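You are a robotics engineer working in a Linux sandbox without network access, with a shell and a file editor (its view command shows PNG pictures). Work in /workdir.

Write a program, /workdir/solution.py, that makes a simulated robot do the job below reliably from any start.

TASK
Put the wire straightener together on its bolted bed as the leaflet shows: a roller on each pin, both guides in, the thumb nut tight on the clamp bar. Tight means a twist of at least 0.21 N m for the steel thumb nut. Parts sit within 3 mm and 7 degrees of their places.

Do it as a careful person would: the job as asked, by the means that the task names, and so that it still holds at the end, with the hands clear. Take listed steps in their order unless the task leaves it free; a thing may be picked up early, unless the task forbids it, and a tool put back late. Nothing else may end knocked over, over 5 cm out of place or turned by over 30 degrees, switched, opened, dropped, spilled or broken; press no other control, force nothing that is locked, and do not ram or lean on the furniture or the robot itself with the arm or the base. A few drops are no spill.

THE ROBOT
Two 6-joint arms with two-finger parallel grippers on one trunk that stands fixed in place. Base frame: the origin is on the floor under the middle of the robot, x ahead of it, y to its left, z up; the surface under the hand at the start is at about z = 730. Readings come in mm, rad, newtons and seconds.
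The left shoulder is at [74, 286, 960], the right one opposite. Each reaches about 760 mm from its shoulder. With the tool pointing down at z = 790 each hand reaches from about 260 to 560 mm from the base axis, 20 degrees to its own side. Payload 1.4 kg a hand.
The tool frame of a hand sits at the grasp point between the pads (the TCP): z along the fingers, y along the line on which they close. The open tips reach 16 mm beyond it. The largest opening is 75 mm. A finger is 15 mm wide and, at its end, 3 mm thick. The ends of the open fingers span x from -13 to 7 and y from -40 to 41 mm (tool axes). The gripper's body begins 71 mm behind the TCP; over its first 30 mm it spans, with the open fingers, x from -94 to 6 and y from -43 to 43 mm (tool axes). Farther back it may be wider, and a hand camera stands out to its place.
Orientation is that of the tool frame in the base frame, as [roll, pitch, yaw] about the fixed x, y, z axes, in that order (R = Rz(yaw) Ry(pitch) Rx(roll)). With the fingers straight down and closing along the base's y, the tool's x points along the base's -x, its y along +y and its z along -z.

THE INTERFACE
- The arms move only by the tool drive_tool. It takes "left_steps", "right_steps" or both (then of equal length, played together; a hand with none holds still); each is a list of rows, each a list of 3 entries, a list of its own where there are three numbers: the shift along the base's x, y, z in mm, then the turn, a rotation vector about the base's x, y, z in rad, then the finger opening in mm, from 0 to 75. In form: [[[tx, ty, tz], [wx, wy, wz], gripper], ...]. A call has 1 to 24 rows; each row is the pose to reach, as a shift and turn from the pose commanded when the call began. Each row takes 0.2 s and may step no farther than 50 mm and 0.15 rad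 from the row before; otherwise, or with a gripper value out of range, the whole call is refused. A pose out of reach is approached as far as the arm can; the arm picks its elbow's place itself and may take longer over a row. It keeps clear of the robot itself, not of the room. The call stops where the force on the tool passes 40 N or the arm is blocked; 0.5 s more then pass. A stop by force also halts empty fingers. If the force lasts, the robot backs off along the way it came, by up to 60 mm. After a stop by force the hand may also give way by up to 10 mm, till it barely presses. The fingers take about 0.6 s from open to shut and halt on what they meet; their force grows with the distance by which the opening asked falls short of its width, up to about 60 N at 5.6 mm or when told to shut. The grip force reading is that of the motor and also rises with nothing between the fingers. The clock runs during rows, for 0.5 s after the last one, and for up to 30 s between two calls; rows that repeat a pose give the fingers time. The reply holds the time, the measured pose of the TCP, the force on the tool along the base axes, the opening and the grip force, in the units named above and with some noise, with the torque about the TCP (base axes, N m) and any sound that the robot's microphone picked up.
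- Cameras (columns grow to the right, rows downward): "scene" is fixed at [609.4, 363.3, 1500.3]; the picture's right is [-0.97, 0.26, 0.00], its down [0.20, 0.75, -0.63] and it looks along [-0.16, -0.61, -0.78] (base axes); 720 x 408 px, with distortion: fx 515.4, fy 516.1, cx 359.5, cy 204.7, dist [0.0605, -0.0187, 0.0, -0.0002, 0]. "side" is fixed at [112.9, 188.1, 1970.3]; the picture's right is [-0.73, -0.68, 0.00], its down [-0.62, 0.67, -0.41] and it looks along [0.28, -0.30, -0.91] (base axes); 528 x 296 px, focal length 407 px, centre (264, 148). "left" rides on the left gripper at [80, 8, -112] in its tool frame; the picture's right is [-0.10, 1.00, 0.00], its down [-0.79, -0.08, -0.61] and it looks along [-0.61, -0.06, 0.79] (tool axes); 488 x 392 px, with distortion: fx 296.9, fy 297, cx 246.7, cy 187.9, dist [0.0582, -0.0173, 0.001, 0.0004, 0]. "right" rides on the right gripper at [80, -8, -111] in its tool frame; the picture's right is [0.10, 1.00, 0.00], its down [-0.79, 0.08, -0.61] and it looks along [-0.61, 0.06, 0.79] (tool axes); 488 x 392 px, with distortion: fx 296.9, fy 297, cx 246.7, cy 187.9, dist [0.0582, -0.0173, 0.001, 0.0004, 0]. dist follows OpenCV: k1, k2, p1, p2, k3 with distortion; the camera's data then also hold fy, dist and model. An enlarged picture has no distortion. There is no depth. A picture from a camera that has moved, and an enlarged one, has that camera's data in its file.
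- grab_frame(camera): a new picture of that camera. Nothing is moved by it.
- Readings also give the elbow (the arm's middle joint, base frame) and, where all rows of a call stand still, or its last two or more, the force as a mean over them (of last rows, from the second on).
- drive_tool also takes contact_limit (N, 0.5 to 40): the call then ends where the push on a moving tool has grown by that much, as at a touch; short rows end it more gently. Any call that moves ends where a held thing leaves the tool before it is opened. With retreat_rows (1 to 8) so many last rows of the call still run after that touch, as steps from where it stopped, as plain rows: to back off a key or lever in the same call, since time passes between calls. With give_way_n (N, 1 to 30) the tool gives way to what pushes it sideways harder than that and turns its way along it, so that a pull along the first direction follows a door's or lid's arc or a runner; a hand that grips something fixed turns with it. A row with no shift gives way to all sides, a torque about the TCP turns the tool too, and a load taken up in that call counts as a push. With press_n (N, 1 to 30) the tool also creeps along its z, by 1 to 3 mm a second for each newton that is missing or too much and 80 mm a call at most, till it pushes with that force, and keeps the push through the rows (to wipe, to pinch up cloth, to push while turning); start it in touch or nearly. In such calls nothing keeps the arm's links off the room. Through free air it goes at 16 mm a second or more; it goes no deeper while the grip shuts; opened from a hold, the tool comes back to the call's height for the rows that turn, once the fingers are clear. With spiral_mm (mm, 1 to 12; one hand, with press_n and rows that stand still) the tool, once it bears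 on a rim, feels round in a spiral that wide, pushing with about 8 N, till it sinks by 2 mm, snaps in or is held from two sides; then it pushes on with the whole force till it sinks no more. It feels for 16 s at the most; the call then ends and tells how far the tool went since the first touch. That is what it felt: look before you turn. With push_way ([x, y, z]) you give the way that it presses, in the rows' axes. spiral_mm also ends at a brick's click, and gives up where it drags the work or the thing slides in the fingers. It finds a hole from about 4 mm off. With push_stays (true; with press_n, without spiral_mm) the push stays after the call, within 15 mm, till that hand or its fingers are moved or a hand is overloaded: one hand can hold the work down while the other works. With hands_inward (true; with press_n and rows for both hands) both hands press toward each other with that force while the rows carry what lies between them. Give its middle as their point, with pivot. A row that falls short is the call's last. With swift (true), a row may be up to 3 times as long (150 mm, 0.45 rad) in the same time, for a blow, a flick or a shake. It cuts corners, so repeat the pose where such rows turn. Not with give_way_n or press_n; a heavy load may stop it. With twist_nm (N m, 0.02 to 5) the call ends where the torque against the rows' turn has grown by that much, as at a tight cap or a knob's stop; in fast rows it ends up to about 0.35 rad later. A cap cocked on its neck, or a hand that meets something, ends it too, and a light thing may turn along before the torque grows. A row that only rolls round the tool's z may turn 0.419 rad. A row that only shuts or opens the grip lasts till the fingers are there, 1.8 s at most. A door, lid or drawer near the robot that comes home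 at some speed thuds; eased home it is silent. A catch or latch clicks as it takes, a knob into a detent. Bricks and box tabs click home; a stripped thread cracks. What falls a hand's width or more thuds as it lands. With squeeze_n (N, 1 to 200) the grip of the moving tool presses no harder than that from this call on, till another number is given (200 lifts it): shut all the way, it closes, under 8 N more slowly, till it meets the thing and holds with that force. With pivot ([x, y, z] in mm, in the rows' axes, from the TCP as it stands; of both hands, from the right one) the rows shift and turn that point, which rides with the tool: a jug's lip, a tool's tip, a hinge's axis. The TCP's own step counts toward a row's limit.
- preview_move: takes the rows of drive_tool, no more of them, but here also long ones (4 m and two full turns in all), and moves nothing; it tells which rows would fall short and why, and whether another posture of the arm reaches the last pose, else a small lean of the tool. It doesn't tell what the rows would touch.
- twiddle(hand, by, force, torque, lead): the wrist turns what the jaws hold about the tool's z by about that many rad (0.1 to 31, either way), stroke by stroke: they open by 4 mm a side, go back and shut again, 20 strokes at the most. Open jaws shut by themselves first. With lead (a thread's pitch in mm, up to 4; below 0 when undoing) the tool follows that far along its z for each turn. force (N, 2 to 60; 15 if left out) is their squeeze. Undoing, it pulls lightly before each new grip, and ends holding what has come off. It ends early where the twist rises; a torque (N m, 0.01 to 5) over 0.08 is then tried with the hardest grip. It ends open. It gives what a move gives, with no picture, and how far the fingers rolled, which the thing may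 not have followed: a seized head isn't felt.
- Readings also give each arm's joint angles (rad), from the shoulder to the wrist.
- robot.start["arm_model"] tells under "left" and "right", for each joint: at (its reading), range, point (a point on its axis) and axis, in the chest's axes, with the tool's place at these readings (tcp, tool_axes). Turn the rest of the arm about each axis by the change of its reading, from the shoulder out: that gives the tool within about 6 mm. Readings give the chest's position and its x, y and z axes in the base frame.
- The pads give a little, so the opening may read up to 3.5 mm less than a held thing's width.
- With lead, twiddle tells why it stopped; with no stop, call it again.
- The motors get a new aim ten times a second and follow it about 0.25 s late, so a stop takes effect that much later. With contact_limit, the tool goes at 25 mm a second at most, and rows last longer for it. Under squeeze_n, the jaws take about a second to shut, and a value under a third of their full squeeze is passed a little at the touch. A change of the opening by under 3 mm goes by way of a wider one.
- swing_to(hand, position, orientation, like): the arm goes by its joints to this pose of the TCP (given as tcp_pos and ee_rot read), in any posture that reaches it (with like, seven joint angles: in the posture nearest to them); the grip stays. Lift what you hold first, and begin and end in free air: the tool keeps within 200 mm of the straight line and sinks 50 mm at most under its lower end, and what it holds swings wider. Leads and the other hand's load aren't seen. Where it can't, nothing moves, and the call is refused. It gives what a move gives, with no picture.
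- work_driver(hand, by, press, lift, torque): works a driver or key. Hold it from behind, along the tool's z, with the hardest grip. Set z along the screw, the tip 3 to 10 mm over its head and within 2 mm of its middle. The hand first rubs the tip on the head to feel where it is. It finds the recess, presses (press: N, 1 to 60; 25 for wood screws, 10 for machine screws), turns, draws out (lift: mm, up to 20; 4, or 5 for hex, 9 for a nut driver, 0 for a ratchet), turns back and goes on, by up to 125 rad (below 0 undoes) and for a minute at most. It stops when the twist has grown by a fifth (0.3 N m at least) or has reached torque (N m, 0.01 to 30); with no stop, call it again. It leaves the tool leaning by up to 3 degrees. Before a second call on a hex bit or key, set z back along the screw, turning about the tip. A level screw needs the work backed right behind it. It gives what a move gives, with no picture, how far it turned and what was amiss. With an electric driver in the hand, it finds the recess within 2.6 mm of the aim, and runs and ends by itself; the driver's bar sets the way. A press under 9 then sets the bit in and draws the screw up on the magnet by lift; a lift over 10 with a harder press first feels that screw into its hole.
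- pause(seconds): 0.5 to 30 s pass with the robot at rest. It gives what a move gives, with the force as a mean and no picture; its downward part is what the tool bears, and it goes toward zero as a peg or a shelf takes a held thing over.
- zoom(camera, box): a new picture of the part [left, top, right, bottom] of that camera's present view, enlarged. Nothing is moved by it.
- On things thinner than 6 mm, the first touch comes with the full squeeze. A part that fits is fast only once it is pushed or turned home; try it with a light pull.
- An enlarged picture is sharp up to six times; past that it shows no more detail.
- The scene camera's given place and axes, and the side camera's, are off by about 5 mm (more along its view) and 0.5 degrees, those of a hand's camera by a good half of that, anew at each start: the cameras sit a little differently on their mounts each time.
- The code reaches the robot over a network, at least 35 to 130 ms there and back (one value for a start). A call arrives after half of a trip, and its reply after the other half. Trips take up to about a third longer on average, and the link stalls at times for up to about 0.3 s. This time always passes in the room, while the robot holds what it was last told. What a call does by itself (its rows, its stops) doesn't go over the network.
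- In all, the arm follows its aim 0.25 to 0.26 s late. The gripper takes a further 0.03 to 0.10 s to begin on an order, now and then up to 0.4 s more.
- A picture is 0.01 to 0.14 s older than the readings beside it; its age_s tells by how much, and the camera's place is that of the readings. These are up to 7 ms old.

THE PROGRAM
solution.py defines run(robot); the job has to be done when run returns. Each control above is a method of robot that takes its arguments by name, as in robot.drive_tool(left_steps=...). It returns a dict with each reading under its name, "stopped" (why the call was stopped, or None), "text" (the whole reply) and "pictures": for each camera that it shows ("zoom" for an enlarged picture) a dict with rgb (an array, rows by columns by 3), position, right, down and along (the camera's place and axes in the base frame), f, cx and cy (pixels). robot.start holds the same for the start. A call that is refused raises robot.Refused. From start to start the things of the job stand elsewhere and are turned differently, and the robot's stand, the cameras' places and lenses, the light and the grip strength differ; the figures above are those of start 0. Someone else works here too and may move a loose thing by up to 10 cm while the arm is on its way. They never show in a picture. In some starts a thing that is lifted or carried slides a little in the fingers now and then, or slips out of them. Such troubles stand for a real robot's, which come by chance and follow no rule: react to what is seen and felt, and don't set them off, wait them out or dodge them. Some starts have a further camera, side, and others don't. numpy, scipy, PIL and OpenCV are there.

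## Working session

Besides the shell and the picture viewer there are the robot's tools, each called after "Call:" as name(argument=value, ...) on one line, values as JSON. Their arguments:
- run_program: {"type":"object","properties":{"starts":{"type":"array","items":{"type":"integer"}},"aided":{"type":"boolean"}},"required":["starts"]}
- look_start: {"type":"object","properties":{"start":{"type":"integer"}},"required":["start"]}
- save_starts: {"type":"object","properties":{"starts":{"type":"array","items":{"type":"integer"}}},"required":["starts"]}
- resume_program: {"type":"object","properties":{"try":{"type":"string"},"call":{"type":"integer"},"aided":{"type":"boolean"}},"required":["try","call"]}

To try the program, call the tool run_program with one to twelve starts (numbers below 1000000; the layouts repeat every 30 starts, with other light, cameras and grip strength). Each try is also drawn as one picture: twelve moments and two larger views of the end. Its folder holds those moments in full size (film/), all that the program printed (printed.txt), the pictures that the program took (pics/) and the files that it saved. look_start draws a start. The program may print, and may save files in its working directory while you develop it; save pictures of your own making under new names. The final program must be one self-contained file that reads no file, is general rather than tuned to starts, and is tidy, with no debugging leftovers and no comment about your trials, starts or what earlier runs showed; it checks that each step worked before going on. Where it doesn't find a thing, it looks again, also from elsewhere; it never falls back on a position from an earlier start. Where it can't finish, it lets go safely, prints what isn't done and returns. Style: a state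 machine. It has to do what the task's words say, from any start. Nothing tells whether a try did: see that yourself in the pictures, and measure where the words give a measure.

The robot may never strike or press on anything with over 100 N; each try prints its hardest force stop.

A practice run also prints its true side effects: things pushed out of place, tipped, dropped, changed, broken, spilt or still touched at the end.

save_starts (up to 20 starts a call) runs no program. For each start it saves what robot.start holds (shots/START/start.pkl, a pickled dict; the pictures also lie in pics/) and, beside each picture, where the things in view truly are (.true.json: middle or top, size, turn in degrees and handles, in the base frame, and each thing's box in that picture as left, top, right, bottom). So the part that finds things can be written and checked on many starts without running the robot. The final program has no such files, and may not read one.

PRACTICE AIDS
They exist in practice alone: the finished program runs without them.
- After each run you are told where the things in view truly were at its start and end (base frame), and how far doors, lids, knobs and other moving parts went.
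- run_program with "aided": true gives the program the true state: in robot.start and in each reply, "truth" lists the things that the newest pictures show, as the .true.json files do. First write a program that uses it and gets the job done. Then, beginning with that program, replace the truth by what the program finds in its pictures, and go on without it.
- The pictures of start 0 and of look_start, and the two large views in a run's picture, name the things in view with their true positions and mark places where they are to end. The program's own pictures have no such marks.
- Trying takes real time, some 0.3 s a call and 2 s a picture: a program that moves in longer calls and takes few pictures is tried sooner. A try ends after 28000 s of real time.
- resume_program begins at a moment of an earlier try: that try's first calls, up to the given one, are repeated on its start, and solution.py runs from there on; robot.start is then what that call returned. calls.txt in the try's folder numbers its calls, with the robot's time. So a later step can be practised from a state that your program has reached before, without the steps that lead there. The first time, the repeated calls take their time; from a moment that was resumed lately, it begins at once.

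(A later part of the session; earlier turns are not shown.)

```bash
cd /workdir; for s in 0 17 4; do echo "== $s"; grep -E "RESULT|STOPPED|TEXT" runs/017_start$s/log.txt | cut -c13-160 | sed 's/RESULT //; s/truth//; s/sup //' ; done
```

```text
== 0
block T (0, 0) [-1.3  1.2 -4.3] -1.6 seen -3.5 [ 3.  -4.9] 0.66  [ 6.6 -8.1 37. ] yaw -91 tilt 10
block T (2, 0) [0.7 1.1 1.1] -0.7 seen -0.1 [ 5.6 -1.7] 0.38  [ 8.6 -9.1 37. ] yaw -91 tilt 10
block T (0, 2) [-1.6  1.4 -0.7] -1.4 seen -3.7 [ 3.2 -5. ] 0.55  [ 6.6 -8.1 37. ] yaw -91 tilt 10
block T (-2, 0) [0.7 0.4 0.4] 3.8 seen 2.4 [0.4 1. ] 0.62  [ 3.6 -2.1 31. ] yaw -90 tilt 9
block T (0, -2) [-1.2  2.   0.2] 6.3 seen 4.8 [-0.2  0.5] 0.62  [ 3.6 -3.1 29. ] yaw -90 tilt 8
block T (1.5, 1.5) [0.1 0.6 1.1] -0.8 seen -0.1 [ 5.9 -0.4] 0.37  [ 8.6 -7.1 37. ] yaw -91 tilt 10
block T (-1.5, -1.5) [-0.4  1.3 -1.5] 6.5 seen 6.0 [-0.5  0.5] 0.63  [ 2.6 -3.1 28. ] yaw -90 tilt 8
block T (0, 0) [ 3.3 -0.3  4.6] 7.1 seen 6.7 [0.2 0.2] 0.63  [ 3.6 -3.1 27. ] yaw -90 tilt 8
block T (0, 0) [ 1.9 -0.1  2.9] -0.7 seen 0.4 [ 3.8 -1.1] 0.32  [ 6.6 -7.1 37. ] yaw -91 tilt 10
block T (0, 0) [0.5 0.6 2.2] -0.7 seen 0.3 [ 1.9 -1.1] 0.36  [ 5.6 -7.1 37. ] yaw -91 tilt 10
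block T (0, 0) [0.5 1.1 2.3] -0.8 seen -2.9 [ 5.4 -3. ] 0.65  [ 8.6 -6.1 37. ] yaw -91 tilt 9
block T (0, 0) [ 0.3 -0.5  0. ] -1.3 seen -0.3 [ 5.5 -3.6] 0.38  [  8.6 -10.1  37. ] yaw -91 tilt 10
bar D (0, 0) [0.3 0.  3.1] 6.9 seen 5.5 [0.8 0.1] 0.56  [37.6 -4.  53. ] yaw -90 tilt 0
bar T (0, 0) [2.3 1.  2.8] 1.9 seen 1.9 [8.2 3. ] 0.49  [46.6 -0.9 58. ] yaw -90 tilt 2
bar D (2, 0) [ 0.5 -0.3  1.1] 8.6 seen 6.7 [2.1 0.3] 0.57  [39.6 -4.  52. ] yaw -90 tilt 0
bar T (2, 0) [-0.9 -0.5 -0.9] 2.6 seen 0.6 [8.5 2. ] 0.52  [45.6 -1.9 58. ] yaw -90 tilt 1
bar D (0, 2) [-0.9 -1.1  0.6] 3.3 seen 1.0 [2.2 2.6] 0.54  [38.6 -2.  58. ] yaw -90 tilt 1
bar T (0, 2) [-0.7  0.7 -0.6] 2.9 seen 0.6 [7.  3.6] 0.51  [43.6 -1.  58. ] yaw -90 tilt 2
bar D (-2, 0) [-0.4  0.6  1.9] 4.5 seen 2.6 [1.1 0.6] 0.55  [37.6 -4.  56. ] yaw -90 tilt 1
bar T (-2, 0) [ 1.6 -0.7  1.6] 2.5 seen 2.8 [3.  0.7] 0.43  [41.6 -4.  58. ] yaw -90 tilt 1
bar D (0, -2) [1.  0.1 0.4] 5.2 seen 3.6 [ 1.1 -0.3] 0.57  [37.6 -5.  55. ] yaw -90 tilt 1
bar T (0, -2) [-0.3  0.7  0.8] 2.5 seen 0.8 [ 5.2 -0.5] 0.55  [41.6 -5.  58. ] yaw -90 tilt 1
bar D (1.5, 1.5) [ 0.4 -0.3  2.9] 4.3 seen 2.8 [2.4 0.9] 0.55  [39.6 -3.  56. ] yaw -90 tilt 0
bar T (1.5, 1.5) [0.9 0.5 1.2] 2.0 seen 2.1 [8.4 4.5] 0.50  [46.6  0.1 58. ] yaw -90 tilt 2
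bar D (-1.5, -1.5) [ 0.8 -0.   1. ] 5.2 seen 3.4 [1.2 0.1] 0.57  [37.6 -4.  56. ] yaw -90 tilt 1
bar T (-1.5, -1.5) [-0.7 -0.3 -0.2] 2.8 seen 0.8 [ 4.7 -0.3] 0.54  [41.6 -5.  58. ] yaw -90 tilt 1
bar D (0, 0) [1.9 0.6 3.7] 5.1 seen 3.4 [1.1 0.8] 0.55  [37.6 -3.  56. ] yaw -90 tilt 0
bar T (0, 0) [1.2 2.1 2.8] 2.3 seen 0.7 [6.1 0.9] 0.52  [42.6 -4.  58. ] yaw -90 tilt 1
bar T (0, 0) [ 1.8 -1.1  2.4] 2.6 seen 0.5 [8.2 3.6] 0.51  [44.6 -0.9 58. ] yaw -90 tilt 2
bar T (0, 0) [-0.4  1.6  0.1] 2.2 seen 0.5 [8.3 3.4] 0.52  [45.6 -0.9 58. ] yaw -90 tilt 2
bar T (0, 0) [1.1 1.2 1.6] 2.5 seen 2.8 [8.4 3.7] 0.50  [46.6 -0.9 58. ] yaw -90 tilt 2
bar T (0, 0) [1.4 1.4 2.1] 2.5 seen 0.5 [7.5 2.4] 0.53  [44.6 -1.9 58. ] yaw -90 tilt 2
lugs 7.0 seen 6.8 [15.9  4.1] 0.27  [53.5  2.1 58. ] yaw -89 tilt 1
nut T (0, 0) [0.1 0.1 1.6] 2.6 seen 0.0 [4.5 5. ] 0.59  [43.6  1.  60. ] yaw -135 tilt 1
nut T (0, 0) [ 0.1 -0.3  0.7] 3.8 seen -1.1 [3.5 4.6] 0.58  [42.6  0.  61. ] yaw -135 tilt 1
nut T (0, 0) [-0.2 -0.6  1.1] 4.4 seen -0.1 [5.  2.4] 0.57  [43.6 -2.  60. ] yaw -135 tilt 1
nut T (0, 0) [0.1 0.3 0.7] 1.6 seen 0.1 [3.7 2.3] 0.57  [42.6 -2.  60. ] yaw -135 tilt 1
== 17
block T (0, 0) [-1.  -1.6 -2.2] 3.0 seen 1.6 [ 0.4 -0.9] 0.63  [-1.5 14.2 32. ] yaw -90 tilt 8
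block T (2, 0) [-1.8 -1.3  0.2] 0.1 seen -0.1 [ 4.  -0.9] 0.39  [ 1.5 18.2 37. ] yaw -90 tilt 9
block T (0, 2) [ 1.1  0.5 -0.8] 5.2 seen 5.0 [ 0.8 -2.9] 0.38  [-1.5 16.2 30. ] yaw -90 tilt 8
block T (-2, 0) [-1.1 -0.7 -0.9] 4.6 seen 2.6 [-0.5 -0.3] 0.64  [-2.5 15.2 31. ] yaw -90 tilt 8
block T (0, -2) [-0.9 -0.6 -0.3] -0.6 seen -0.7 [ 3.7 -0.9] 0.37  [ 0.5 19.2 37. ] yaw -89 tilt 9
block T (1.5, 1.5) [ 1.  -0.3  2.2] -0.1 seen -0.2 [3.5 0.8] 0.40  [ 0.6 21.2 37. ] yaw -89 tilt 9
block T (-1.5, -1.5) [0.6 0.3 1. ] 6.8 seen 6.0 [-0.4 -0.3] 0.63  [-2.5 15.2 28. ] yaw -90 tilt 8
block T (0, 0) [0.7 0.  2. ] -0.0 seen -0.2 [ 1.2 -0.2] 0.38  [-1.5 20.2 37. ] yaw -89 tilt 9
block T (0, 0) [ 0.1 -0.1  0.1] 4.9 seen 3.6 [ 0.4 -0.6] 0.64  [-1.5 14.2 30. ] yaw -90 tilt 8
bar D (0, 0) [-0.1 -0.6 -0.6] 2.3 seen 0.8 [-0.2 -2.3] 0.66  [32.5 13.9 58. ] yaw 90 tilt 0
bar T (0, 0) [ 0.3 -0.8  2. ] 2.3 seen 0.1 [ 9.  -0.1] 0.64  [40.5 14.9 58. ] yaw 90 tilt 2
bar D (2, 0) [-1.2 -0.1  0.4] 5.9 seen 4.1 [1.6 0.7] 0.64  [34.5 15.9 54. ] yaw 90 tilt 0
bar T (2, 0) [3.  2.2 2.3] 2.7 seen 0.5 [10.7  1. ] 0.65  [42.5 16.9 58. ] yaw 90 tilt 2
bar D (0, 2) [ 1.4 -1.1  3. ] 3.3 seen 1.0 [0.4 1.7] 0.65  [32.5 16.9 58. ] yaw 90 tilt 0
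bar T (0, 2) [ 0.1 -0.3  0.6] 3.7 seen 1.5 [2.4 1.3] 0.64  [34.5 16.9 57. ] yaw 90 tilt 1
bar D (-2, 0) [-0.6 -0.6  0.9] 3.3 seen 0.8 [-0.4  0.7] 0.67  [31.5 15.9 58. ] yaw 90 tilt 1
bar T (-2, 0) [0.1 0.3 1.7] 4.9 seen 3.4 [ 0.8 -0.3] 0.63  [33.5 14.9 55. ] yaw 90 tilt 2
bar D (0, -2) [ 0.3 -0.5  0.5] 2.8 seen 0.4 [-0.3 -1.4] 0.64  [32.5 12.9 58. ] yaw 90 tilt 1
bar T (0, -2) [-0.1 -0.1  1.7] 2.1 seen 0.2 [10.6  0.6] 0.66  [41.5 15.9 58. ] yaw 90 tilt 2
bar D (1.5, 1.5) [-0.2  0.2  1.1] 3.6 seen 1.0 [1.6 1.9] 0.66  [33.5 17.9 58. ] yaw 90 tilt 0
bar T (1.5, 1.5) [-0.2  0.3  0.8] 2.6 seen 0.3 [10.9  1.8] 0.66  [42.5 16.9 58. ] yaw 90 tilt 2
bar D (-1.5, -1.5) [-0.9 -0.5 -0.6] 3.0 seen 0.9 [-1.3 -1.3] 0.65  [30.5 14.  58. ] yaw 90 tilt 1
bar T (-1.5, -1.5) [ 0.9 -0.2  2. ] 2.8 seen 0.0 [8.9 0.2] 0.66  [40.5 14.9 58. ] yaw 90 tilt 2
bar D (0, 0) [0.2 0.4 1.8] 6.1 seen 3.7 [1.  0.7] 0.64  [33.5 14.9 55. ] yaw 90 tilt 1
bar T (0, 0) [0.8 0.5 1.6] 2.6 seen 0.3 [9.7 0.7] 0.67  [40.5 15.9 58. ] yaw 90 tilt 2
bar T (0, 0) [-0.1 -0.3  0.4] 2.7 seen 0.5 [9.1 1.1] 0.64  [40.5 16.9 58. ] yaw 90 tilt 2
bar T (0, 0) [ 0.1 -0.1 -0.4] 2.6 seen 0.4 [9.6 0.9] 0.67  [41.5 15.9 58. ] yaw 90 tilt 2
bar T (0, 0) [0.2 0.  0.5] 2.2 seen 0.1 [11.2  1.6] 0.65  [42.5 16.9 59. ] yaw 90 tilt 3
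bar T (0, 0) [ 0.5 -1.3  1. ] 2.2 seen 0.3 [11.   1.1] 0.66  [42.5 15.9 59. ] yaw 90 tilt 3
lugs 8.6 seen 8.4 [12.2  0.3] 0.28  [45.5 16.8 58. ] yaw 91 tilt 2
nut T (0, 0) [-0.4  0.6 -0.2] 2.9 seen 2.1 [ 3.2 10.2] 0.64  [37.6 26.9 57. ] yaw 62 tilt 2
nut T (0, 0) [0.1 0.5 1. ] 2.7 seen 1.3 [ 3.6 10. ] 0.64  [37.6 25.9 57. ] yaw 62 tilt 2
nut T (0, 0) [ 0.9 -0.   1.1] 3.2 seen 1.7 [ 2.8 10.4] 0.64  [36.6 26.9 57. ] yaw 62 tilt 2
nut T (0, 0) [0.8 1.  1.4] 6.6 seen 6.6 [-0.4 -0.2] 0.66  [33.5 15.9 53. ] yaw 61 tilt 0
== 4
block T (0, 0) [ 0.9 -0.6  3.6] 8.5 seen 7.2 [-0.1  0.3] 0.65  [-4.1 -5.1 27. ] yaw -90 tilt 9
block T (2, 0) [ 0.8 -1.3  3.5] 0.8 seen 0.0 [ 4.5 -1.3] 0.45  [ -1.1 -10.1  37. ] yaw -91 tilt 9
block T (0, 2) [-0.1  0.9  0.4] 4.2 seen 1.6 [0.5 2.9] 0.64  [-3.  -2.1 32. ] yaw -90 tilt 8
block T (-2, 0) [ 3.  -0.6  3.6] 1.5 seen 0.7 [-0.1  1.1] 0.34  [-6.1 -7.1 34. ] yaw -91 tilt 0
block T (0, -2) [-0.3  0.7  0.1] 5.4 seen 3.6 [ 0.4 -0.9] 0.65  [-3.1 -5.1 29. ] yaw -90 tilt 2
block T (1.5, 1.5) [ 0.1  0.4 -0.6] 1.5 seen -1.6 [ 1.8 -1.7] 0.57  [-1.1 -6.1 34. ] yaw -91 tilt 0
block T (-1.5, -1.5) [-0.6 -0.3  1.8] 0.9 seen -1.6 [-0.4 -5.2] 0.60  [-4.1 -9.1 34. ] yaw -91 tilt 0
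block T (0, 0) [0.9 0.4 3.1] 1.8 seen 1.0 [2.5 1.4] 0.37  [-3.1 -7.1 34. ] yaw -91 tilt 0
  STOPPED stopped in row 15 (left hand): the held thing left the tool; the commanded pose is now the measured one
block T (0, 0) [-0.   1.1 -0.6] -0.4 seen -1.1 [ 4.3 -1.9] 0.37  [-5.1 -8.1 29. ] yaw -96 tilt 19
```

```bash
cd /workdir; for s in 2 11 12; do echo "== $s"; grep -E "RESULT|STOPPED|TEXT" runs/017_start$s/log.txt | cut -c13-160 | sed 's/RESULT //; s/truth//; s/sup //; s/yaw.*tilt/t/' | head -30; done
```

```text
== 2
guide D (0, 0) [-1.6 -1.4  0.8] 5.9 seen 4.6 [1.4 0.4] 0.75  [-21.7 -92.   41. ] t 1
guide W (0, 0) [ 1.  -0.2  1.4] 3.4 seen 1.9 [1.5 2.5] 0.74  [-21.7 -90.   44. ] t 2
guide T (0, 0) [ 1.  -0.6  0.2] 3.1 seen 1.9 [9.1 4.7] 0.75  [-14.7 -88.   44. ] t 3
guide D (2, 0) [ 0.3  0.1 -0.3] 7.7 seen 7.9 [1.6 0.4] 0.75  [-21.7 -92.   38. ] t 1
guide W (2, 0) [ 0.5 -0.5 -0.3] 2.7 seen 2.1 [2.  4.3] 0.75  [-21.7 -88.   44. ] t 1
guide T (2, 0) [-0.2 -0.4 -0.7] 2.9 seen 1.8 [11.2  4.3] 0.74  [-12.7 -88.   44. ] t 3
guide D (0, 2) [-1.3 -0.7 -2. ] 5.6 seen 4.4 [1.3 0.8] 0.75  [-21.7 -92.   42. ] t 1
guide W (0, 2) [ 0.4 -0.1  0.8] 2.9 seen 2.1 [0.  4.4] 0.75  [-23.7 -88.   44. ] t 1
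guide T (0, 2) [ 0.  -1.7 -0.4] 3.6 seen 2.1 [8.2 6.6] 0.74  [-15.7 -86.   44. ] t 2
guide D (-2, 0) [ 0.  -0.8 -0.3] 4.2 seen 2.1 [-2.6  0. ] 0.76  [-25.7 -92.   44. ] t 0
guide W (-2, 0) [-0.8 -1.  -1. ] 3.1 seen 2.1 [-3.3  3. ] 0.75  [-26.7 -89.   44. ] t 1
guide T (-2, 0) [-1.1 -0.6  0.9] 3.3 seen 2.0 [6.9 2.8] 0.74  [-16.7 -90.   44. ] t 2
guide D (0, -2) [-1.2 -0.2 -0. ] 3.9 seen 2.2 [ 0.3 -3.4] 0.75  [-22.8 -96.   44. ] t 1
guide W (0, -2) [-0.5 -0.3  0.2] 3.9 seen 2.8 [1.2 1.8] 0.75  [-21.7 -91.   43. ] t 1
guide T (0, -2) [2.4 0.6 1.3] 3.6 seen 2.3 [7.8 1.6] 0.75  [-15.7 -91.   44. ] t 2
guide D (1.5, 1.5) [ 0.1 -1.2 -0.9] 6.0 seen 4.7 [1.4 0.7] 0.74  [-21.7 -92.   41. ] t 1
guide W (1.5, 1.5) [ 0.5 -0.5 -2.2] 3.7 seen 2.2 [0.7 3.5] 0.75  [-22.7 -89.   44. ] t 1
guide T (1.5, 1.5) [1.3 1.8 0.7] 3.0 seen 2.0 [10.4  4.9] 0.74  [-13.7 -88.   44. ] t 2
guide D (-1.5, -1.5) [-1.8  0.2 -1.7] 3.9 seen 2.5 [ 1.1 -1.4] 0.77  [-21.8 -94.   44. ] t 1
guide W (-1.5, -1.5) [ 1.  -0.6  2.4] 6.8 seen 6.8 [1.7 0.3] 0.74  [-21.7 -92.   39. ] t 1
guide T (-1.5, -1.5) [-0.1 -0.4  0.5] 2.9 seen 2.0 [6.7 2.9] 0.75  [-16.7 -90.   44. ] t 3
guide D (0, 0) [ 2.3 -0.2 -1.2] 6.9 seen 5.7 [1.4 0. ] 0.75  [-21.7 -92.   40. ] t 1
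guide W (0, 0) [1.8 0.3 1.4] 3.4 seen 2.0 [0.9 3.9] 0.75  [-22.7 -89.   44. ] t 1
guide T (0, 0) [ 1.  -0.  -0.2] 3.5 seen 1.9 [9.2 3.3] 0.73  [-14.7 -89.   44. ] t 2
guide T (0, 0) [ 0.2 -1.1 -0. ] 3.6 seen 2.8 [9.2 5. ] 0.75  [-15.7 -88.   44. ] t 3
guide T (0, 0) [0.6 0.2 0.5] 4.1 seen 2.7 [8.5 4.1] 0.73  [-15.7 -89.   44. ] t 3
guide T (0, 0) [2.  2.  2.4] 3.7 seen 2.7 [5.1 3. ] 0.73  [-18.7 -90.   44. ] t 2
guide T (0, 0) [-1.4 -0.2 -0.9] 3.4 seen 2.2 [8.6 4.4] 0.75  [-15.7 -88.   44. ] t 2
home 5.6 seen 2.5 [8.6 4.5] 0.75  [-15.7 -88.   44. ] t 3
== 11
guide D (0, 0) [ 0.2  0.4 -0.6] 4.8 seen 3.0 [-0.7  0.4] 0.71  [-34.9 -89.7  44. ] t 1
guide W (0, 0) [-0.1  0.1 -0.1] 4.2 seen 3.0 [0.1 2.3] 0.72  [-33.9 -87.8  44. ] t 1
guide T (0, 0) [-0.8  0.9  0.3] 3.7 seen 3.0 [7.6 3.8] 0.71  [-26.9 -86.8  44. ] t 3
guide D (2, 0) [ 1.9  0.8 -0.6] 6.3 seen 5.2 [ 3.  -0.1] 0.71  [-31.  -90.8  42. ] t 1
guide W (2, 0) [ 0.8 -0.1  0.9] 4.3 seen 3.0 [0.7 2.7] 0.72  [-32.9 -87.8  44. ] t 1
guide T (2, 0) [-1.1 -0.7 -0.8] 3.6 seen 2.8 [9.4 4.1] 0.71  [-24.9 -86.8  44. ] t 3
guide D (0, 2) [1.2 0.8 1.4] 6.4 seen 5.2 [2.2 0.3] 0.72  [-31.9 -89.8  42. ] t 1
guide W (0, 2) [ 1.6  0.5 -0.3] 3.9 seen 2.6 [-1.4  4.1] 0.71  [-34.9 -86.7  44. ] t 1
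guide T (0, 2) [-0.3 -0.3 -0.7] 3.7 seen 2.7 [6.8 5.7] 0.72  [-27.9 -84.8  44. ] t 3
guide D (-2, 0) [1.3 0.3 0.1] 4.3 seen 2.7 [-1.8 -0.8] 0.72  [-36.  -90.7  44. ] t 1
guide W (-2, 0) [2.6 0.9 1.8] 3.9 seen 2.7 [-3.5  1.5] 0.70  [-37.9 -88.7  44. ] t 1
guide T (-2, 0) [ 0.  -0.6  0.3] 3.8 seen 2.7 [5.3 3.9] 0.72  [-28.9 -86.8  44. ] t 3
guide D (0, -2) [0.2 0.6 0.8] 6.3 seen 5.2 [ 1.8 -0.2] 0.71  [-32.  -90.8  42. ] t 2
guide W (0, -2) [-0.2  0.4  0.3] 4.1 seen 2.6 [-0.4 -0.5] 0.71  [-34.  -90.8  44. ] t 1
guide T (0, -2) [0.7 1.2 1.3] 3.8 seen 3.0 [7.4 2.1] 0.71  [-26.9 -88.8  44. ] t 3
guide D (1.5, 1.5) [ 1.5  1.5 -1.2] 5.9 seen 4.9 [1.6 1. ] 0.71  [-32.9 -89.8  42. ] t 1
guide W (1.5, 1.5) [ 1.   0.4 -1.2] 4.0 seen 2.8 [0.4 2.5] 0.72  [-33.9 -87.8  44. ] t 1
guide T (1.5, 1.5) [-0.3  0.1  0. ] 3.7 seen 2.9 [8.4 6. ] 0.71  [-25.9 -84.8  44. ] t 3
guide D (-1.5, -1.5) [0.2 0.5 0.4] 4.2 seen 2.6 [-0.1 -1. ] 0.71  [-34.  -91.8  44. ] t 1
guide W (-1.5, -1.5) [1.6 0.5 1.9] 3.7 seen 2.6 [-1.8  0.5] 0.70  [-35.9 -89.7  44. ] t 1
guide T (-1.5, -1.5) [-0.  -0.5 -0.4] 3.3 seen 2.6 [5.4 3.6] 0.73  [-28.9 -86.8  44. ] t 3
guide D (0, 0) [-0.1  0.   0.5] 4.2 seen 2.7 [0.1 0.3] 0.71  [-33.9 -89.8  44. ] t 1
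guide W (0, 0) [-1.  -1.1 -0.7] 3.6 seen 2.7 [-0.5  2.4] 0.72  [-34.9 -87.7  44. ] t 1
guide T (0, 0) [ 0.3 -0.3  1.2] 3.5 seen 2.7 [7.4 4.5] 0.71  [-26.9 -86.8  44. ] t 3
guide T (0, 0) [-0.8  0.8 -0.6] 3.5 seen 2.2 [6.4 3.6] 0.72  [-27.9 -86.8  44. ] t 2
guide T (0, 0) [ 1.  -0.5  1.3] 3.5 seen 2.4 [6.7 3.2] 0.71  [-27.9 -87.8  44. ] t 2
guide T (0, 0) [-0.4  0.9  0.6] 3.1 seen 2.2 [7.4 3.4] 0.72  [-26.9 -86.8  44. ] t 2
guide T (0, 0) [-0.3  0.   1. ] 3.9 seen 2.9 [8. 4.] 0.72  [-26.9 -86.8  44. ] t 3
home 5.7 seen 3.1 [8.1 4.2] 0.72  [-26.9 -86.8  44. ] t 3
== 12
pin D (0, 0) [0.6 0.1 1. ] 7.1 seen 6.2 [ 0.2 -0.1] 0.67  [-48.2  -5.2  40. ] t 0
pin W (0, 0) [0.7 0.8 1.3] 6.0 seen 4.9 [0.2 0.4] 0.66  [-48.2  -5.2  42. ] t 0
pin T (0, 0) [1.4 1.2 3. ] 2.4 seen -0.5 [8.4 5.2] 0.67  [-41.2  -0.3  47. ] t 1
pin D (2, 0) [0.2 1.  0.5] 2.3 seen -0.4 [ 2.5 -0. ] 0.66  [-46.2  -5.2  47. ] t 0
pin W (2, 0) [-0.5  0.6  0.6] 1.3 seen -0.4 [6.3 1.8] 0.67  [-42.2  -3.3  47. ] t 1
pin T (2, 0) [-0.3  0.1 -0.3] 2.9 seen -0.4 [10.   5.3] 0.67  [-39.2  -0.3  47. ] t 2
pin D (0, 2) [ 0.  -0.4 -0.5] 2.0 seen -0.5 [0.6 2.1] 0.67  [-48.2  -3.2  47. ] t 1
pin W (0, 2) [0.7 0.9 1.3] 1.9 seen -0.5 [5.1 3.5] 0.65  [-44.2  -1.2  47. ] t 1
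pin T (0, 2) [-0.3 -0.5 -0.2] 2.2 seen -0.6 [9.1 8.6] 0.67  [-40.1   2.7  47. ] t 1
pin D (-2, 0) [-0.4  0.1 -0.1] 5.6 seen 4.0 [ 0. -0.] 0.66  [-48.2  -5.2  43. ] t 0
pin W (-2, 0) [-0.3 -0.4 -0.4] 1.4 seen -0.5 [1.  1.8] 0.66  [-48.2  -3.2  47. ] t 0
pin T (-2, 0) [0.8 1.  2. ] 2.2 seen -0.5 [6.4 4.8] 0.66  [-43.2  -1.3  47. ] t 1
pin D (0, -2) [ 0.1 -0.3  1.2] 2.4 seen -0.4 [ 0.7 -2.3] 0.66  [-48.2  -7.2  47. ] t 1
pin W (0, -2) [0.6 0.2 2.1] 1.8 seen -0.5 [ 3.3 -0.2] 0.66  [-45.2  -5.2  47. ] t 0
pin T (0, -2) [-0.1  0.1 -0.3] 2.1 seen -0.5 [9.  4.5] 0.68  [-40.2  -1.3  47. ] t 2
pin D (1.5, 1.5) [-0.  -0.4  0.3] 2.1 seen -0.5 [1.7 1.2] 0.66  [-47.2  -4.2  47. ] t 0
pin W (1.5, 1.5) [ 0.7 -0.9  0.2] 2.1 seen -0.4 [1.2 1.3] 0.66  [-47.2  -4.2  47. ] t 1
pin T (1.5, 1.5) [-0.6 -0.3 -0.1] 2.2 seen -0.5 [9.9 7.2] 0.66  [-39.1   1.7  47. ] t 1
pin D (-1.5, -1.5) [-1.  -0.3 -1.7] 2.2 seen -0.4 [ 0.3 -1.3] 0.66  [-48.2  -6.2  47. ] t 0
pin W (-1.5, -1.5) [-0.5 -0.2 -0.1] 1.4 seen -0.4 [2.3 0.9] 0.67  [-47.2  -4.2  47. ] t 1
pin T (-1.5, -1.5) [0.1 0.1 0.5] 2.2 seen -0.4 [8.4 5.1] 0.67  [-41.2  -0.3  47. ] t 2
pin D (0, 0) [-0.3  0.2 -0. ] 6.8 seen 5.1 [0.2 0.3] 0.66  [-48.2  -5.2  41. ] t 1
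pin W (0, 0) [-0.1 -0.3  0.5] 6.7 seen 5.8 [ 0.1 -0.2] 0.67  [-48.2  -5.2  41. ] t 1
pin T (0, 0) [-0.2 -0.2  0.1] 2.3 seen -0.5 [7.8 6.4] 0.68  [-41.2   0.7  47. ] t 1
pin T (0, 0) [1.  0.4 1. ] 2.2 seen -0.5 [8.3 6.5] 0.67  [-41.2   0.7  47. ] t 2
pin T (0, 0) [-0.7  0.5  0. ] 2.3 seen -0.5 [8.6 5.3] 0.66  [-40.2  -0.3  47. ] t 2
pin T (0, 0) [2.  0.6 1.7] 2.3 seen -0.5 [9.1 5.4] 0.67  [-40.2  -0.3  47. ] t 2
pin T (0, 0) [-0.5  0.3  0.7] 1.9 seen -0.4 [9.7 5.8] 0.68  [-39.2  -0.3  47. ] t 2
home 4.1 seen -0.4 [9.9 5.9] 0.67  [-39.2  -0.3  47. ] t 2
  STOPPED stopped in row 1 (right hand): the held thing left the tool; the commanded pose is now the measured one
```

```bash
cd /workdir; awk '/TIGHTEN/{p=1} p' runs/017_start17/log.txt | grep -E "NUT |nut at|sweep|STOP|TEXT" | grep -v "fit NUT" | cut -c6-170 | sed 's/truth//; s/gap//' | awk 'NR<9 || NR>20' | head -70
```

```text
 408.6   sweep -115.0 5.0
 415.0   NUT first [-1.2 0.5 1.0 | 0.1 0.7 0.5] F [-4.6 -4.2  1.5] Mz 0.06  28.4  [33.5 15.9 53. ] yaw -52 tilt 0
 416.3   sweep -65.0 70.0 (-4.0 -1.7 14.6 yaw -157 lean 35.0)
 426.6   nut at (38.0 -1.1 53.3 yaw 0 lean 0.5) 53.0
 435.1   NUT stroke 0 [-0.5 1.9 -3.2 | 0.3 0.7 0.9] F [-4.2 -3.1  0.3] Mz 0.09  28.6  [33.5 15.9 52. ] yaw 174 tilt 0
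 452.1   NUT stroke 1 [-0.2 0.8 1.2 | -0.3 0.5 1.3] F [-3.2 -2.9  2.3] Mz 0.09  28.2  [33.5 15.9 52. ] yaw 41 tilt 0
 469.1   NUT stroke 2 [-0.8 1.6 -0.3 | -0.0 0.7 0.8] F [-3.5 -3.6  1.8] Mz 0.08  28.1  [33.5 15.9 51. ] yaw -89 tilt 0
 486.0   NUT stroke 3 [-0.4 0.9 0.5 | -0.2 0.7 0.6] F [-4.5 -2.9  2.8] Mz 0.10  28.6  [33.5 15.9 51. ] yaw 137 tilt 0
 654.0   NUT stroke 13 [-0.3 1.2 -0.7 | -0.2 0.5 1.2] F [-3.2 -2.   1. ] Mz 0.08  28.7  [33.5 15.9 46. ] yaw -97 tilt 0
 662.5   nut at (38.3 -0.2 46.5 yaw 0 lean 0.4) 46.5
 666.1   NUT step 58 [0.6 0.7 0.5 | 0.1 -0.3 1.0] F [ 4.1 -0.6  2.6] Mz 0.09  28.6  [33.5 15.9 46. ] yaw -105 tilt 0
 668.3   NUT step 46 [0.5 0.8 0.4 | 0.1 -0.5 0.5] F [ 1.9 -0.7  3.5] Mz 0.05  28.6  [33.5 15.9 46. ] yaw -117 tilt 0
 670.5   NUT step 34 [0.5 0.6 0.1 | 0.0 -0.3 0.9] F [-1.8 -1.4  3. ] Mz 0.05  28.6  [33.5 15.9 46. ] yaw -129 tilt 0
 672.6   NUT step 22 [0.5 0.5 0.0 | -0.1 -0.1 1.0] F [-4.1 -2.2  1.9] Mz 0.05  28.6  [33.5 15.9 46. ] yaw -140 tilt 0
 674.8   NUT step 10 [0.3 0.7 0.3 | -0.1 -0.2 0.5] F [ 2.2 -1.1  3.7] Mz 0.08  28.6  [33.5 15.9 46. ] yaw -153 tilt 0
 677.0   NUT step -2 [0.4 0.6 0.3 | -0.2 -0.2 0.6] F [-1.5 -1.1  1.2] Mz 0.11  28.6  [33.5 15.9 46. ] yaw -165 tilt 0
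 679.1   NUT step -14 [0.2 0.3 -0.2 | -0.1 0.0 0.8] F [0.4 0.7 1.8] Mz 0.09  28.6  [33.5 15.9 46. ] yaw -177 tilt 0
 681.5   NUT step -26 [0.5 0.1 -0.2 | -0.1 -0.0 0.8] F [-3.6 -2.1  1. ] Mz 0.10  28.6  [33.5 15.9 46. ] yaw 171 tilt 0
 683.7   NUT step -38 [0.3 0.4 -0.4 | -0.2 0.1 0.9] F [-3.4 -2.9  1.1] Mz 0.10  28.6  [33.5 15.9 46. ] yaw 159 tilt 0
 685.9   NUT step -50 [0.0 0.6 -0.2 | -0.2 0.2 0.7] F [-3.5 -2.4  1.2] Mz 0.04  28.6  [33.5 15.9 46. ] yaw 147 tilt 0
 688.0   NUT step -62 [0.3 0.9 0.0 | -0.1 0.4 0.5] F [-3.7 -3.5  0.5] Mz 0.09  28.6  [33.5 15.9 46. ] yaw 135 tilt 0
 689.4   NUT step -65 [0.1 1.2 0.1 | 0.1 0.3 1.2] F [-3.2 -1.9  0. ] Mz 0.08  28.6  [33.5 15.9 46. ] yaw 132 tilt 0
 697.9   nut at (37.9 -0.6 46.1 yaw 0 lean 0.3) 46.0
 701.5   NUT step 58 [-0.0 1.0 0.2 | 0.4 -0.2 0.6] F [ 4.3 -0.9  2.4] Mz 0.06  28.3  [33.5 15.9 46. ] yaw 124 tilt 0
 703.6   NUT step 46 [0.2 0.9 -0.1 | 0.3 -0.1 0.9] F [-4.8 -2.7  1. ] Mz 0.03  28.3  [33.5 15.9 46. ] yaw 112 tilt 0
 705.8   NUT step 34 [0.2 1.2 0.3 | 0.2 -0.1 0.5] F [3.1 0.1 2.6] Mz 0.09  28.3  [33.5 15.9 46. ] yaw 100 tilt 0
 708.0   NUT step 22 [0.3 1.2 0.2 | 0.1 -0.0 0.8] F [ 0.9 -0.5  4.3] Mz 0.10  28.3  [33.5 15.9 46. ] yaw 88 tilt 0
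 710.1   NUT step 10 [0.3 1.2 0.4 | 0.1 -0.4 0.7] F [ 0.  -2.5  1.5] Mz 0.23  28.3  [33.5 15.9 46. ] yaw 76 tilt 0
 712.3   NUT step -2 [0.0 1.1 0.0 | -0.0 -0.2 1.7] F [ 0.7 -1.2  2. ] Mz 0.35  28.3  [33.5 15.9 45. ] yaw 65 tilt 0
 714.5   NUT step -14 [0.2 1.0 -0.0 | -1.2 0.1 4.7] F [ 2.4 -2.   5.2] Mz 1.04  28.4  [33.5 15.9 45. ] yaw 61 tilt 0
 715.9   NUT step -17 [-0.3 1.2 -0.0 | -1.3 0.1 5.4] F [-0.9 -5.4  1.5] Mz 1.21  28.5  [33.5 15.9 45. ] yaw 61 tilt 0
 717.2   NUT step -20 [-0.5 1.2 0.0 | -1.4 0.3 5.2] F [-2.  -4.9  0.2] Mz 1.19  28.5  [33.5 15.9 45. ] yaw 61 tilt 0
 718.6   NUT step -23 [-1.1 1.2 -0.2 | -1.2 0.3 5.0] F [-3.4 -4.8  1.8] Mz 1.08  28.7  [33.5 15.9 45. ] yaw 61 tilt 0
```

```bash
cd /workdir; ls; ls src; wc -l src/*.py; cat src/p1_*.py src/p2_*.py
```

```text
dev
pics
runs
shots
solution.py
src
start0
debug.py
lib.py
p1_geometry.py
p2_things.py
p3_vision.py
p4_finding.py
p5_arm.py
p6_planning.py
p7_job.py
rec.py
  111 src/debug.py
   31 src/lib.py
  197 src/p1_geometry.py
  159 src/p2_things.py
  203 src/p3_vision.py
  214 src/p4_finding.py
  269 src/p5_arm.py
  199 src/p6_planning.py
  373 src/p7_job.py
   26 src/rec.py
 1782 total
"""Puts the wire straightener together on its bolted bed.

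All places are kept in the bed's frame: origin under the middle of the plate, x toward the
stud, y to the left, z up from the table; lengths are in mm and angles in rad. The scene camera
finds the bed and the parts. Each arm is calibrated against the bed with its own camera, which
then guides every grasp and every fit. A state machine works through the leaflet's steps.
"""
import copy
import enum
import itertools
from dataclasses import dataclass, field

import cv2
import numpy as np
from scipy.ndimage import maximum_filter
from scipy.optimize import least_squares
from scipy.spatial import ConvexHull
from scipy.spatial.transform import Rotation

DEG = np.pi / 180
X, Y, Z = np.eye(3)
inv, norm = np.linalg.inv, np.linalg.norm


# ---------------------------------------------------------------------------- rigid motions

def pose_of(rotation=None, position=(0, 0, 0)):
    pose = np.eye(4)
    if rotation is not None:
        pose[:3, :3] = rotation
    pose[:3, 3] = position
    return pose


def shift(*position):
    return pose_of(None, np.hstack(position))


def about(axis, angles):
    """Turns about a unit axis through the origin, one 4 x 4 matrix for each angle."""
    angles = np.asarray(angles, float)[..., None, None]
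    cross = np.zeros((4, 4))
    cross[:3, :3] = np.cross(np.eye(3), axis)
    return np.eye(4) + np.sin(angles) * cross + (1 - np.cos(angles)) * (cross @ cross)


def apply(pose, points):
    return np.asarray(points, float) @ pose[:3, :3].T + pose[:3, 3]


def motion(twist, pivot=(0, 0, 0)):
    """The motion that shifts the pivot by twist[:3] and turns about it by twist[3:]."""
    rotation = Rotation.from_rotvec(twist[3:]).as_matrix()
    return pose_of(rotation, pivot - rotation @ pivot + twist[:3])


def twist_of(move, pivot=(0, 0, 0)):
    return np.r_[apply(move, pivot) - pivot, Rotation.from_matrix(move[:3, :3]).as_rotvec()]


def between(start, end):
    """Shift and rotation vector that take one pose to another."""
    return twist_of(end @ inv(start), start[:3, 3])


def yaw_of(pose):
    return np.arctan2(pose[1, 0], pose[0, 0])


def wrap(angle, period=2 * np.pi):
    return (angle + period / 2) % period - period / 2


def spread(xy, z, tilt, yaw):
    """How far a pose may be off, as six standard deviations (angles given in degrees)."""
    return np.array([xy, xy, z, tilt * DEG, tilt * DEG, yaw * DEG])


# ---------------------------------------------------------------------------- shapes

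class Solid:
    """A convex body, by its corners and its face planes."""

    def __init__(self, corners, planes=None):
        self.corners = np.asarray(corners, float)
        if planes is None:
            planes = np.unique(ConvexHull(self.corners).equations.round(5), axis=0)
        self.planes = planes

    def moved(self, pose):
        return Solid(apply(pose, self.corners), self.planes @ inv(pose))

    def distance(self, points):
        return (points @ self.planes[:, :3].T + self.planes[:, 3]).max(-1)

    def skin(self, step):
        """Points about one step apart all over the surface."""
        found = []
        for triangle in self.corners[ConvexHull(self.corners).simplices]:
            n = int(np.ceil(norm(triangle - triangle[[1, 2, 0]], axis=1).max() / step * 2))
            shares = [(i, j, n - i - j) for i in range(n + 1) for j in range(n + 1 - i)]
            found.append(np.array(shares) / n @ triangle)
        kept = list(self.corners)
        for point in np.vstack(found):
            if norm(np.array(kept) - point, axis=1).min() > step * 0.85:
                kept.append(point)
        return np.array(kept)


def cuboid(xs, ys, zs):
    return Solid(list(itertools.product(xs, ys, zs)))


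def polygon(radius, sides, x=0, y=0):
    angles = (np.arange(sides) + 0.5) * 2 * np.pi / sides
    return np.c_[x + radius * np.cos(angles), y + radius * np.sin(angles)]


def prism(outline, zs):
    return Solid([(x, y, z) for x, y in outline for z in zs])


def hidden(eye, points, solids, slack=0.12):
    """Which of the points lie behind or inside one of the solids, seen from the eye."""
    if not solids or not len(points):
        return np.zeros(len(points), bool)
    planes = np.vstack([solid.planes for solid in solids])
    starts = np.cumsum([0] + [len(solid.planes) for solid in solids[:-1]])
    here = points @ planes[:, :3].T + planes[:, 3] + slack
    change = planes[:, :3] @ eye + planes[:, 3] + slack - here
    crossing = -here / np.where(abs(change) < 1e-9, 1e-9, change)
    enter = np.maximum.reduceat(np.where(change <= -1e-9, crossing, 0), starts, axis=1)
    leave = np.minimum.reduceat(np.where(change > -1e-9, crossing, 1), starts, axis=1)
    return (leave > np.maximum(enter, 0)).any(1)


class Shape:
    """The edges and the solids of a rigid thing, in its own frame."""

    def __init__(self, step):
        self.step = step
        self.samples = np.empty((0, 6))     # point and tangent
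        self.rounds = []                    # cylinders, whose outline depends on the eye
        self.solids = []

    def sampled(self, start, end):
        start, way = np.array(start, float), np.subtract(end, start)
        n = max(2, round(norm(way) / self.step))
        shares = (np.arange(n)[:, None] + 0.5) / n
        return np.c_[start + shares * way, np.tile(way / norm(way), (n, 1))]

    def line(self, *corners):
        for start, end in zip(corners, corners[1:]):
            self.samples = np.vstack([self.samples, self.sampled(start, end)])

    def loop(self, outline, z):
        self.line(*[(x, y, z) for x, y in [*outline, outline[0]]])

    def ring(self, x, y, z, radius, pose=np.eye(4), density=1.5):
        ways = polygon(1, round(density * 2 * np.pi * radius / self.step))
        points = np.c_[(x, y) + radius * ways, np.full(len(ways), z)]
        tangents = np.c_[-ways[:, 1], ways[:, 0], np.zeros(len(ways))]
        rows = np.c_[apply(pose, points), tangents @ pose[:3, :3].T]
        self.samples = np.vstack([self.samples, rows])

    def prism(self, outline, low, high):
        self.loop(outline, low)
        self.loop(outline, high)
        for x, y in outline:
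            self.line((x, y, low), (x, y, high))
        self.solids.append(prism(outline, (low, high)))

    def box(self, xs, ys, zs):
        self.prism([(xs[0], ys[0]), (xs[1], ys[0]), (xs[1], ys[1]), (xs[0], ys[1])], *zs)

    def cylinder(self, x, y, low, high, radius, chamfer=0.0):
        self.rounds.append((x, y, low + chamfer, high - chamfer, radius))
        levels = [(low, radius - chamfer), (low + chamfer, radius),
                  (high - chamfer, radius), (high, radius - chamfer)]
        for z, r in sorted(set(levels)):
            self.ring(x, y, z, r, density=1)
        self.solids.append(Solid([(*p, z) for z, r in levels for p in polygon(r, 24, x, y)]))

    def edges(self, eye):
        """The edge samples that the thing itself does not hide from the eye."""
        rows = [self.samples]
        for x, y, low, high, radius in self.rounds:
            toward = np.arctan2(eye[1] - y, eye[0] - x)
            half = np.arccos(radius / max(radius, np.hypot(eye[0] - x, eye[1] - y)))
            for angle in (toward - half, toward + half):
                foot = (x + radius * np.cos(angle), y + radius * np.sin(angle))
                rows.append(self.sampled((*foot, low), (*foot, high)))
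        rows = np.vstack(rows)
        return rows[~hidden(eye, rows[:, :3], self.solids)]

    def placed(self, pose):
        return [solid.moved(pose) for solid in self.solids]


# ---------------------------------------------------------------------------- the things

TABLE_HEIGHT = 730
PLATE_TOP, RAIL_TOP, STUD_TOP, PIN_TOP = 10, 26, 52, 52
RAIL_HOLES = [(-36.5, y) for y in (0, -52, 52)]
BLOCK_HOLES = [(x, -10) for x in (-26, 26)]
SOCKETS = [(-21.5, y) for y in (-99, 99)]
STUD = (38, 0)
RACK_HOLES = [(0, y) for y in (-76, -38, 0, 38, 76)]


def bed_shape():
    bed, foot = Shape(2), PLATE_TOP + 0.2
    corners = np.array([(-1, -1), (1, -1), (1, 1), (-1, 1)])
    bed.loop(corners * (64.5, 114.6), 9.45)
    bed.loop(corners * (64.9, 114.8), 0.9)
    bed.solids.append(prism(corners * (64.5, 114.6), (0.9, 9.45)))
    bed.box((-56, -20), (-78, 78), (foot, RAIL_TOP))
    bed.box((25.7, 63.7), (-15.2, 15.2), (foot, 25.4))
    for x, y in RAIL_HOLES:
        bed.ring(x, y, RAIL_TOP, 5.1, density=2)
    for side in (-1, 1):
        bed.box((55.2, 63.7), (11.7 * side, 15.3 * side), (25.4, 32.6))
        bed.box((-17.8, 24.7), (45.75 * side, 51.2 * side), (foot, 17.55))
        for x in (-52, 49.9):
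            bed.prism(polygon(7, 6)[:, ::-1] + (x, 100 * side), foot, 13.6)
    for x, y in SOCKETS:
        bed.prism((x, y) + corners * (11.1, 8.1), foot, 25.7)
        bed.loop((x, y) + corners * (8.33, 5.32), 25.7)
    bed.cylinder(*STUD, 22, STUD_TOP, 3.82, 0.8)
    return bed


def slab_shape(size, holes, radius, step):
    slab = Shape(step)
    half = np.array(size) / 2
    slab.box(*np.c_[-half, half])
    for (x, y), z in itertools.product(holes, (-half[2], half[2])):
        slab.ring(x, y, z, radius, density=2)
    return slab


def guide_shape():
    guide = slab_shape((10, 16, 36), [], 0, 0.8)
    for x in (-5, 5):
        guide.ring(0, 0, 0, 2.2, shift(x, 0, 5) @ about(Y, np.pi / 2))
    return guide


def nut_shape():
    nut = Shape(1)
    nut.cylinder(0, 0, -2.5, 7.5, 14.65)
    nut.cylinder(0, 0, -7.5, -2.5, 7.7)
    for z in (-7.5, 7.5):
        nut.ring(0, 0, z, 4.25)
    return nut


def roller_shape():
    roller = Shape(1)
    roller.cylinder(0, 0, -7, 7, 16)
    for z in (-7, 7):
        roller.ring(0, 0, z, 5.3)
    return roller


def pin_shape():
    pin = Shape(0.7)
    pin.cylinder(0, 0, -21, 21, 5, 1.2)
    return pin


def rack_shape():
    rack = Shape(3)
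    rack.box((-24, 24), (-100, 100), (-13, -1))
    rack.box((-18, 18), (-98, 98), (-1, 13))
    return rack


def reel_shape():
    reel = Shape(2)
    reel.cylinder(0, 0, -10, 10, 25)
    return reel


@dataclass(eq=False)
class Kind:
    """A kind of thing. Its frame lies in its middle, with z up when it stands."""
    name: str
    count: int
    shape: Shape
    size: tuple
    colour: str
    turns: int = 1              # how many turns about z leave it the same; 0 for a round thing
    bite: float = 0             # how far below its top the fingertips grip it

    @property
    def height(self):
        return self.size[2]


BED = bed_shape()
BLOCK = Kind("slide block", 1, slab_shape((90, 44, 16), BLOCK_HOLES, 5.3, 1.5),
             (90, 44, 16), "yellow", 1, 5.5)
BAR = Kind("clamp bar", 1, slab_shape((22, 50, 12), [(0, 0)], 4.6, 1), (22, 50, 12), "red", 2, 8.5)
NUT = Kind("thumb nut", 1, nut_shape(), (30, 30, 15), "grey", 0, 10)
PIN = Kind("pin", 5, pin_shape(), (10, 10, 42), "grey", 0, 14)
ROLLER = Kind("roller", 5, roller_shape(), (32, 32, 14), "black", 0, 10.5)
GUIDE = Kind("guide", 2, guide_shape(), (10, 16, 36), "yellow", 2, 14)
RACK = Kind("pin rack", 1, rack_shape(), (48, 200, 26), "yellow", 2)
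REEL = Kind("reel", 2, reel_shape(), (50, 50, 20), "bright", 0)


@dataclass(eq=False)
class Thing:
    kind: Kind
    pose: np.ndarray
    score: float = 1.0

    @property
    def at(self):
        return self.pose[:3, 3]

    def solids(self):
        return self.kind.shape.placed(self.pose)


# The hand, in its tool frame. A finger is given by levels along z: its back edge (x), and how
# far its inner and its outer face lie from the plane in which the two fingers meet.
FINGER_FRONT = 6.9
FINGER_LEVELS = [(17.2, -4.4, 0, 1.63), (-12.45, -27.6, 0.24, 7.1), (-30, -44.8, 1.85, 14.4),
                 (-52, -68, 3, 24.5), (-71, -92, 3, 24.5)]
FINGER = [Solid([(x, y, z) for z, back, *ys in pair for x in (FINGER_FRONT, back) for y in ys])
          for pair in zip(FINGER_LEVELS, FINGER_LEVELS[1:])]
HAND_BODY = [cuboid((-94, 12), (-50, 50), (-90, -68)),
             prism(polygon(32, 8, -44, 0), (-200, -90))]
CAMERA_BODY = [cuboid((-14, 86), (-13, 13), (-128, -114)),
               cuboid((-12, 12), (-20, 20), (-22, 2)).moved(shift(80, 0, -112) @ about(Y, -0.66))]


def hand_solids(opening):
    fingers = [Solid(solid.corners * (1, side, 1) + (0, side * opening / 2, 0))
               for solid in FINGER for side in (-1, 1)]
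    return fingers + HAND_BODY


def finger_outline(opening):
    """The edges of the fingers that stand out against what lies beyond them."""
    outline = Shape(1)
    for side in (-1, 1):
        half = side * opening / 2
        front = [(FINGER_FRONT, half + side * outer, z) for z, _, _, outer in FINGER_LEVELS[:3]]
        back = [(x, half + side * inner, z) for z, x, inner, _ in FINGER_LEVELS[:3]]
        outline.line(*front)
        outline.line(*back)
        outline.line(front[0], back[0])
    return outline
```

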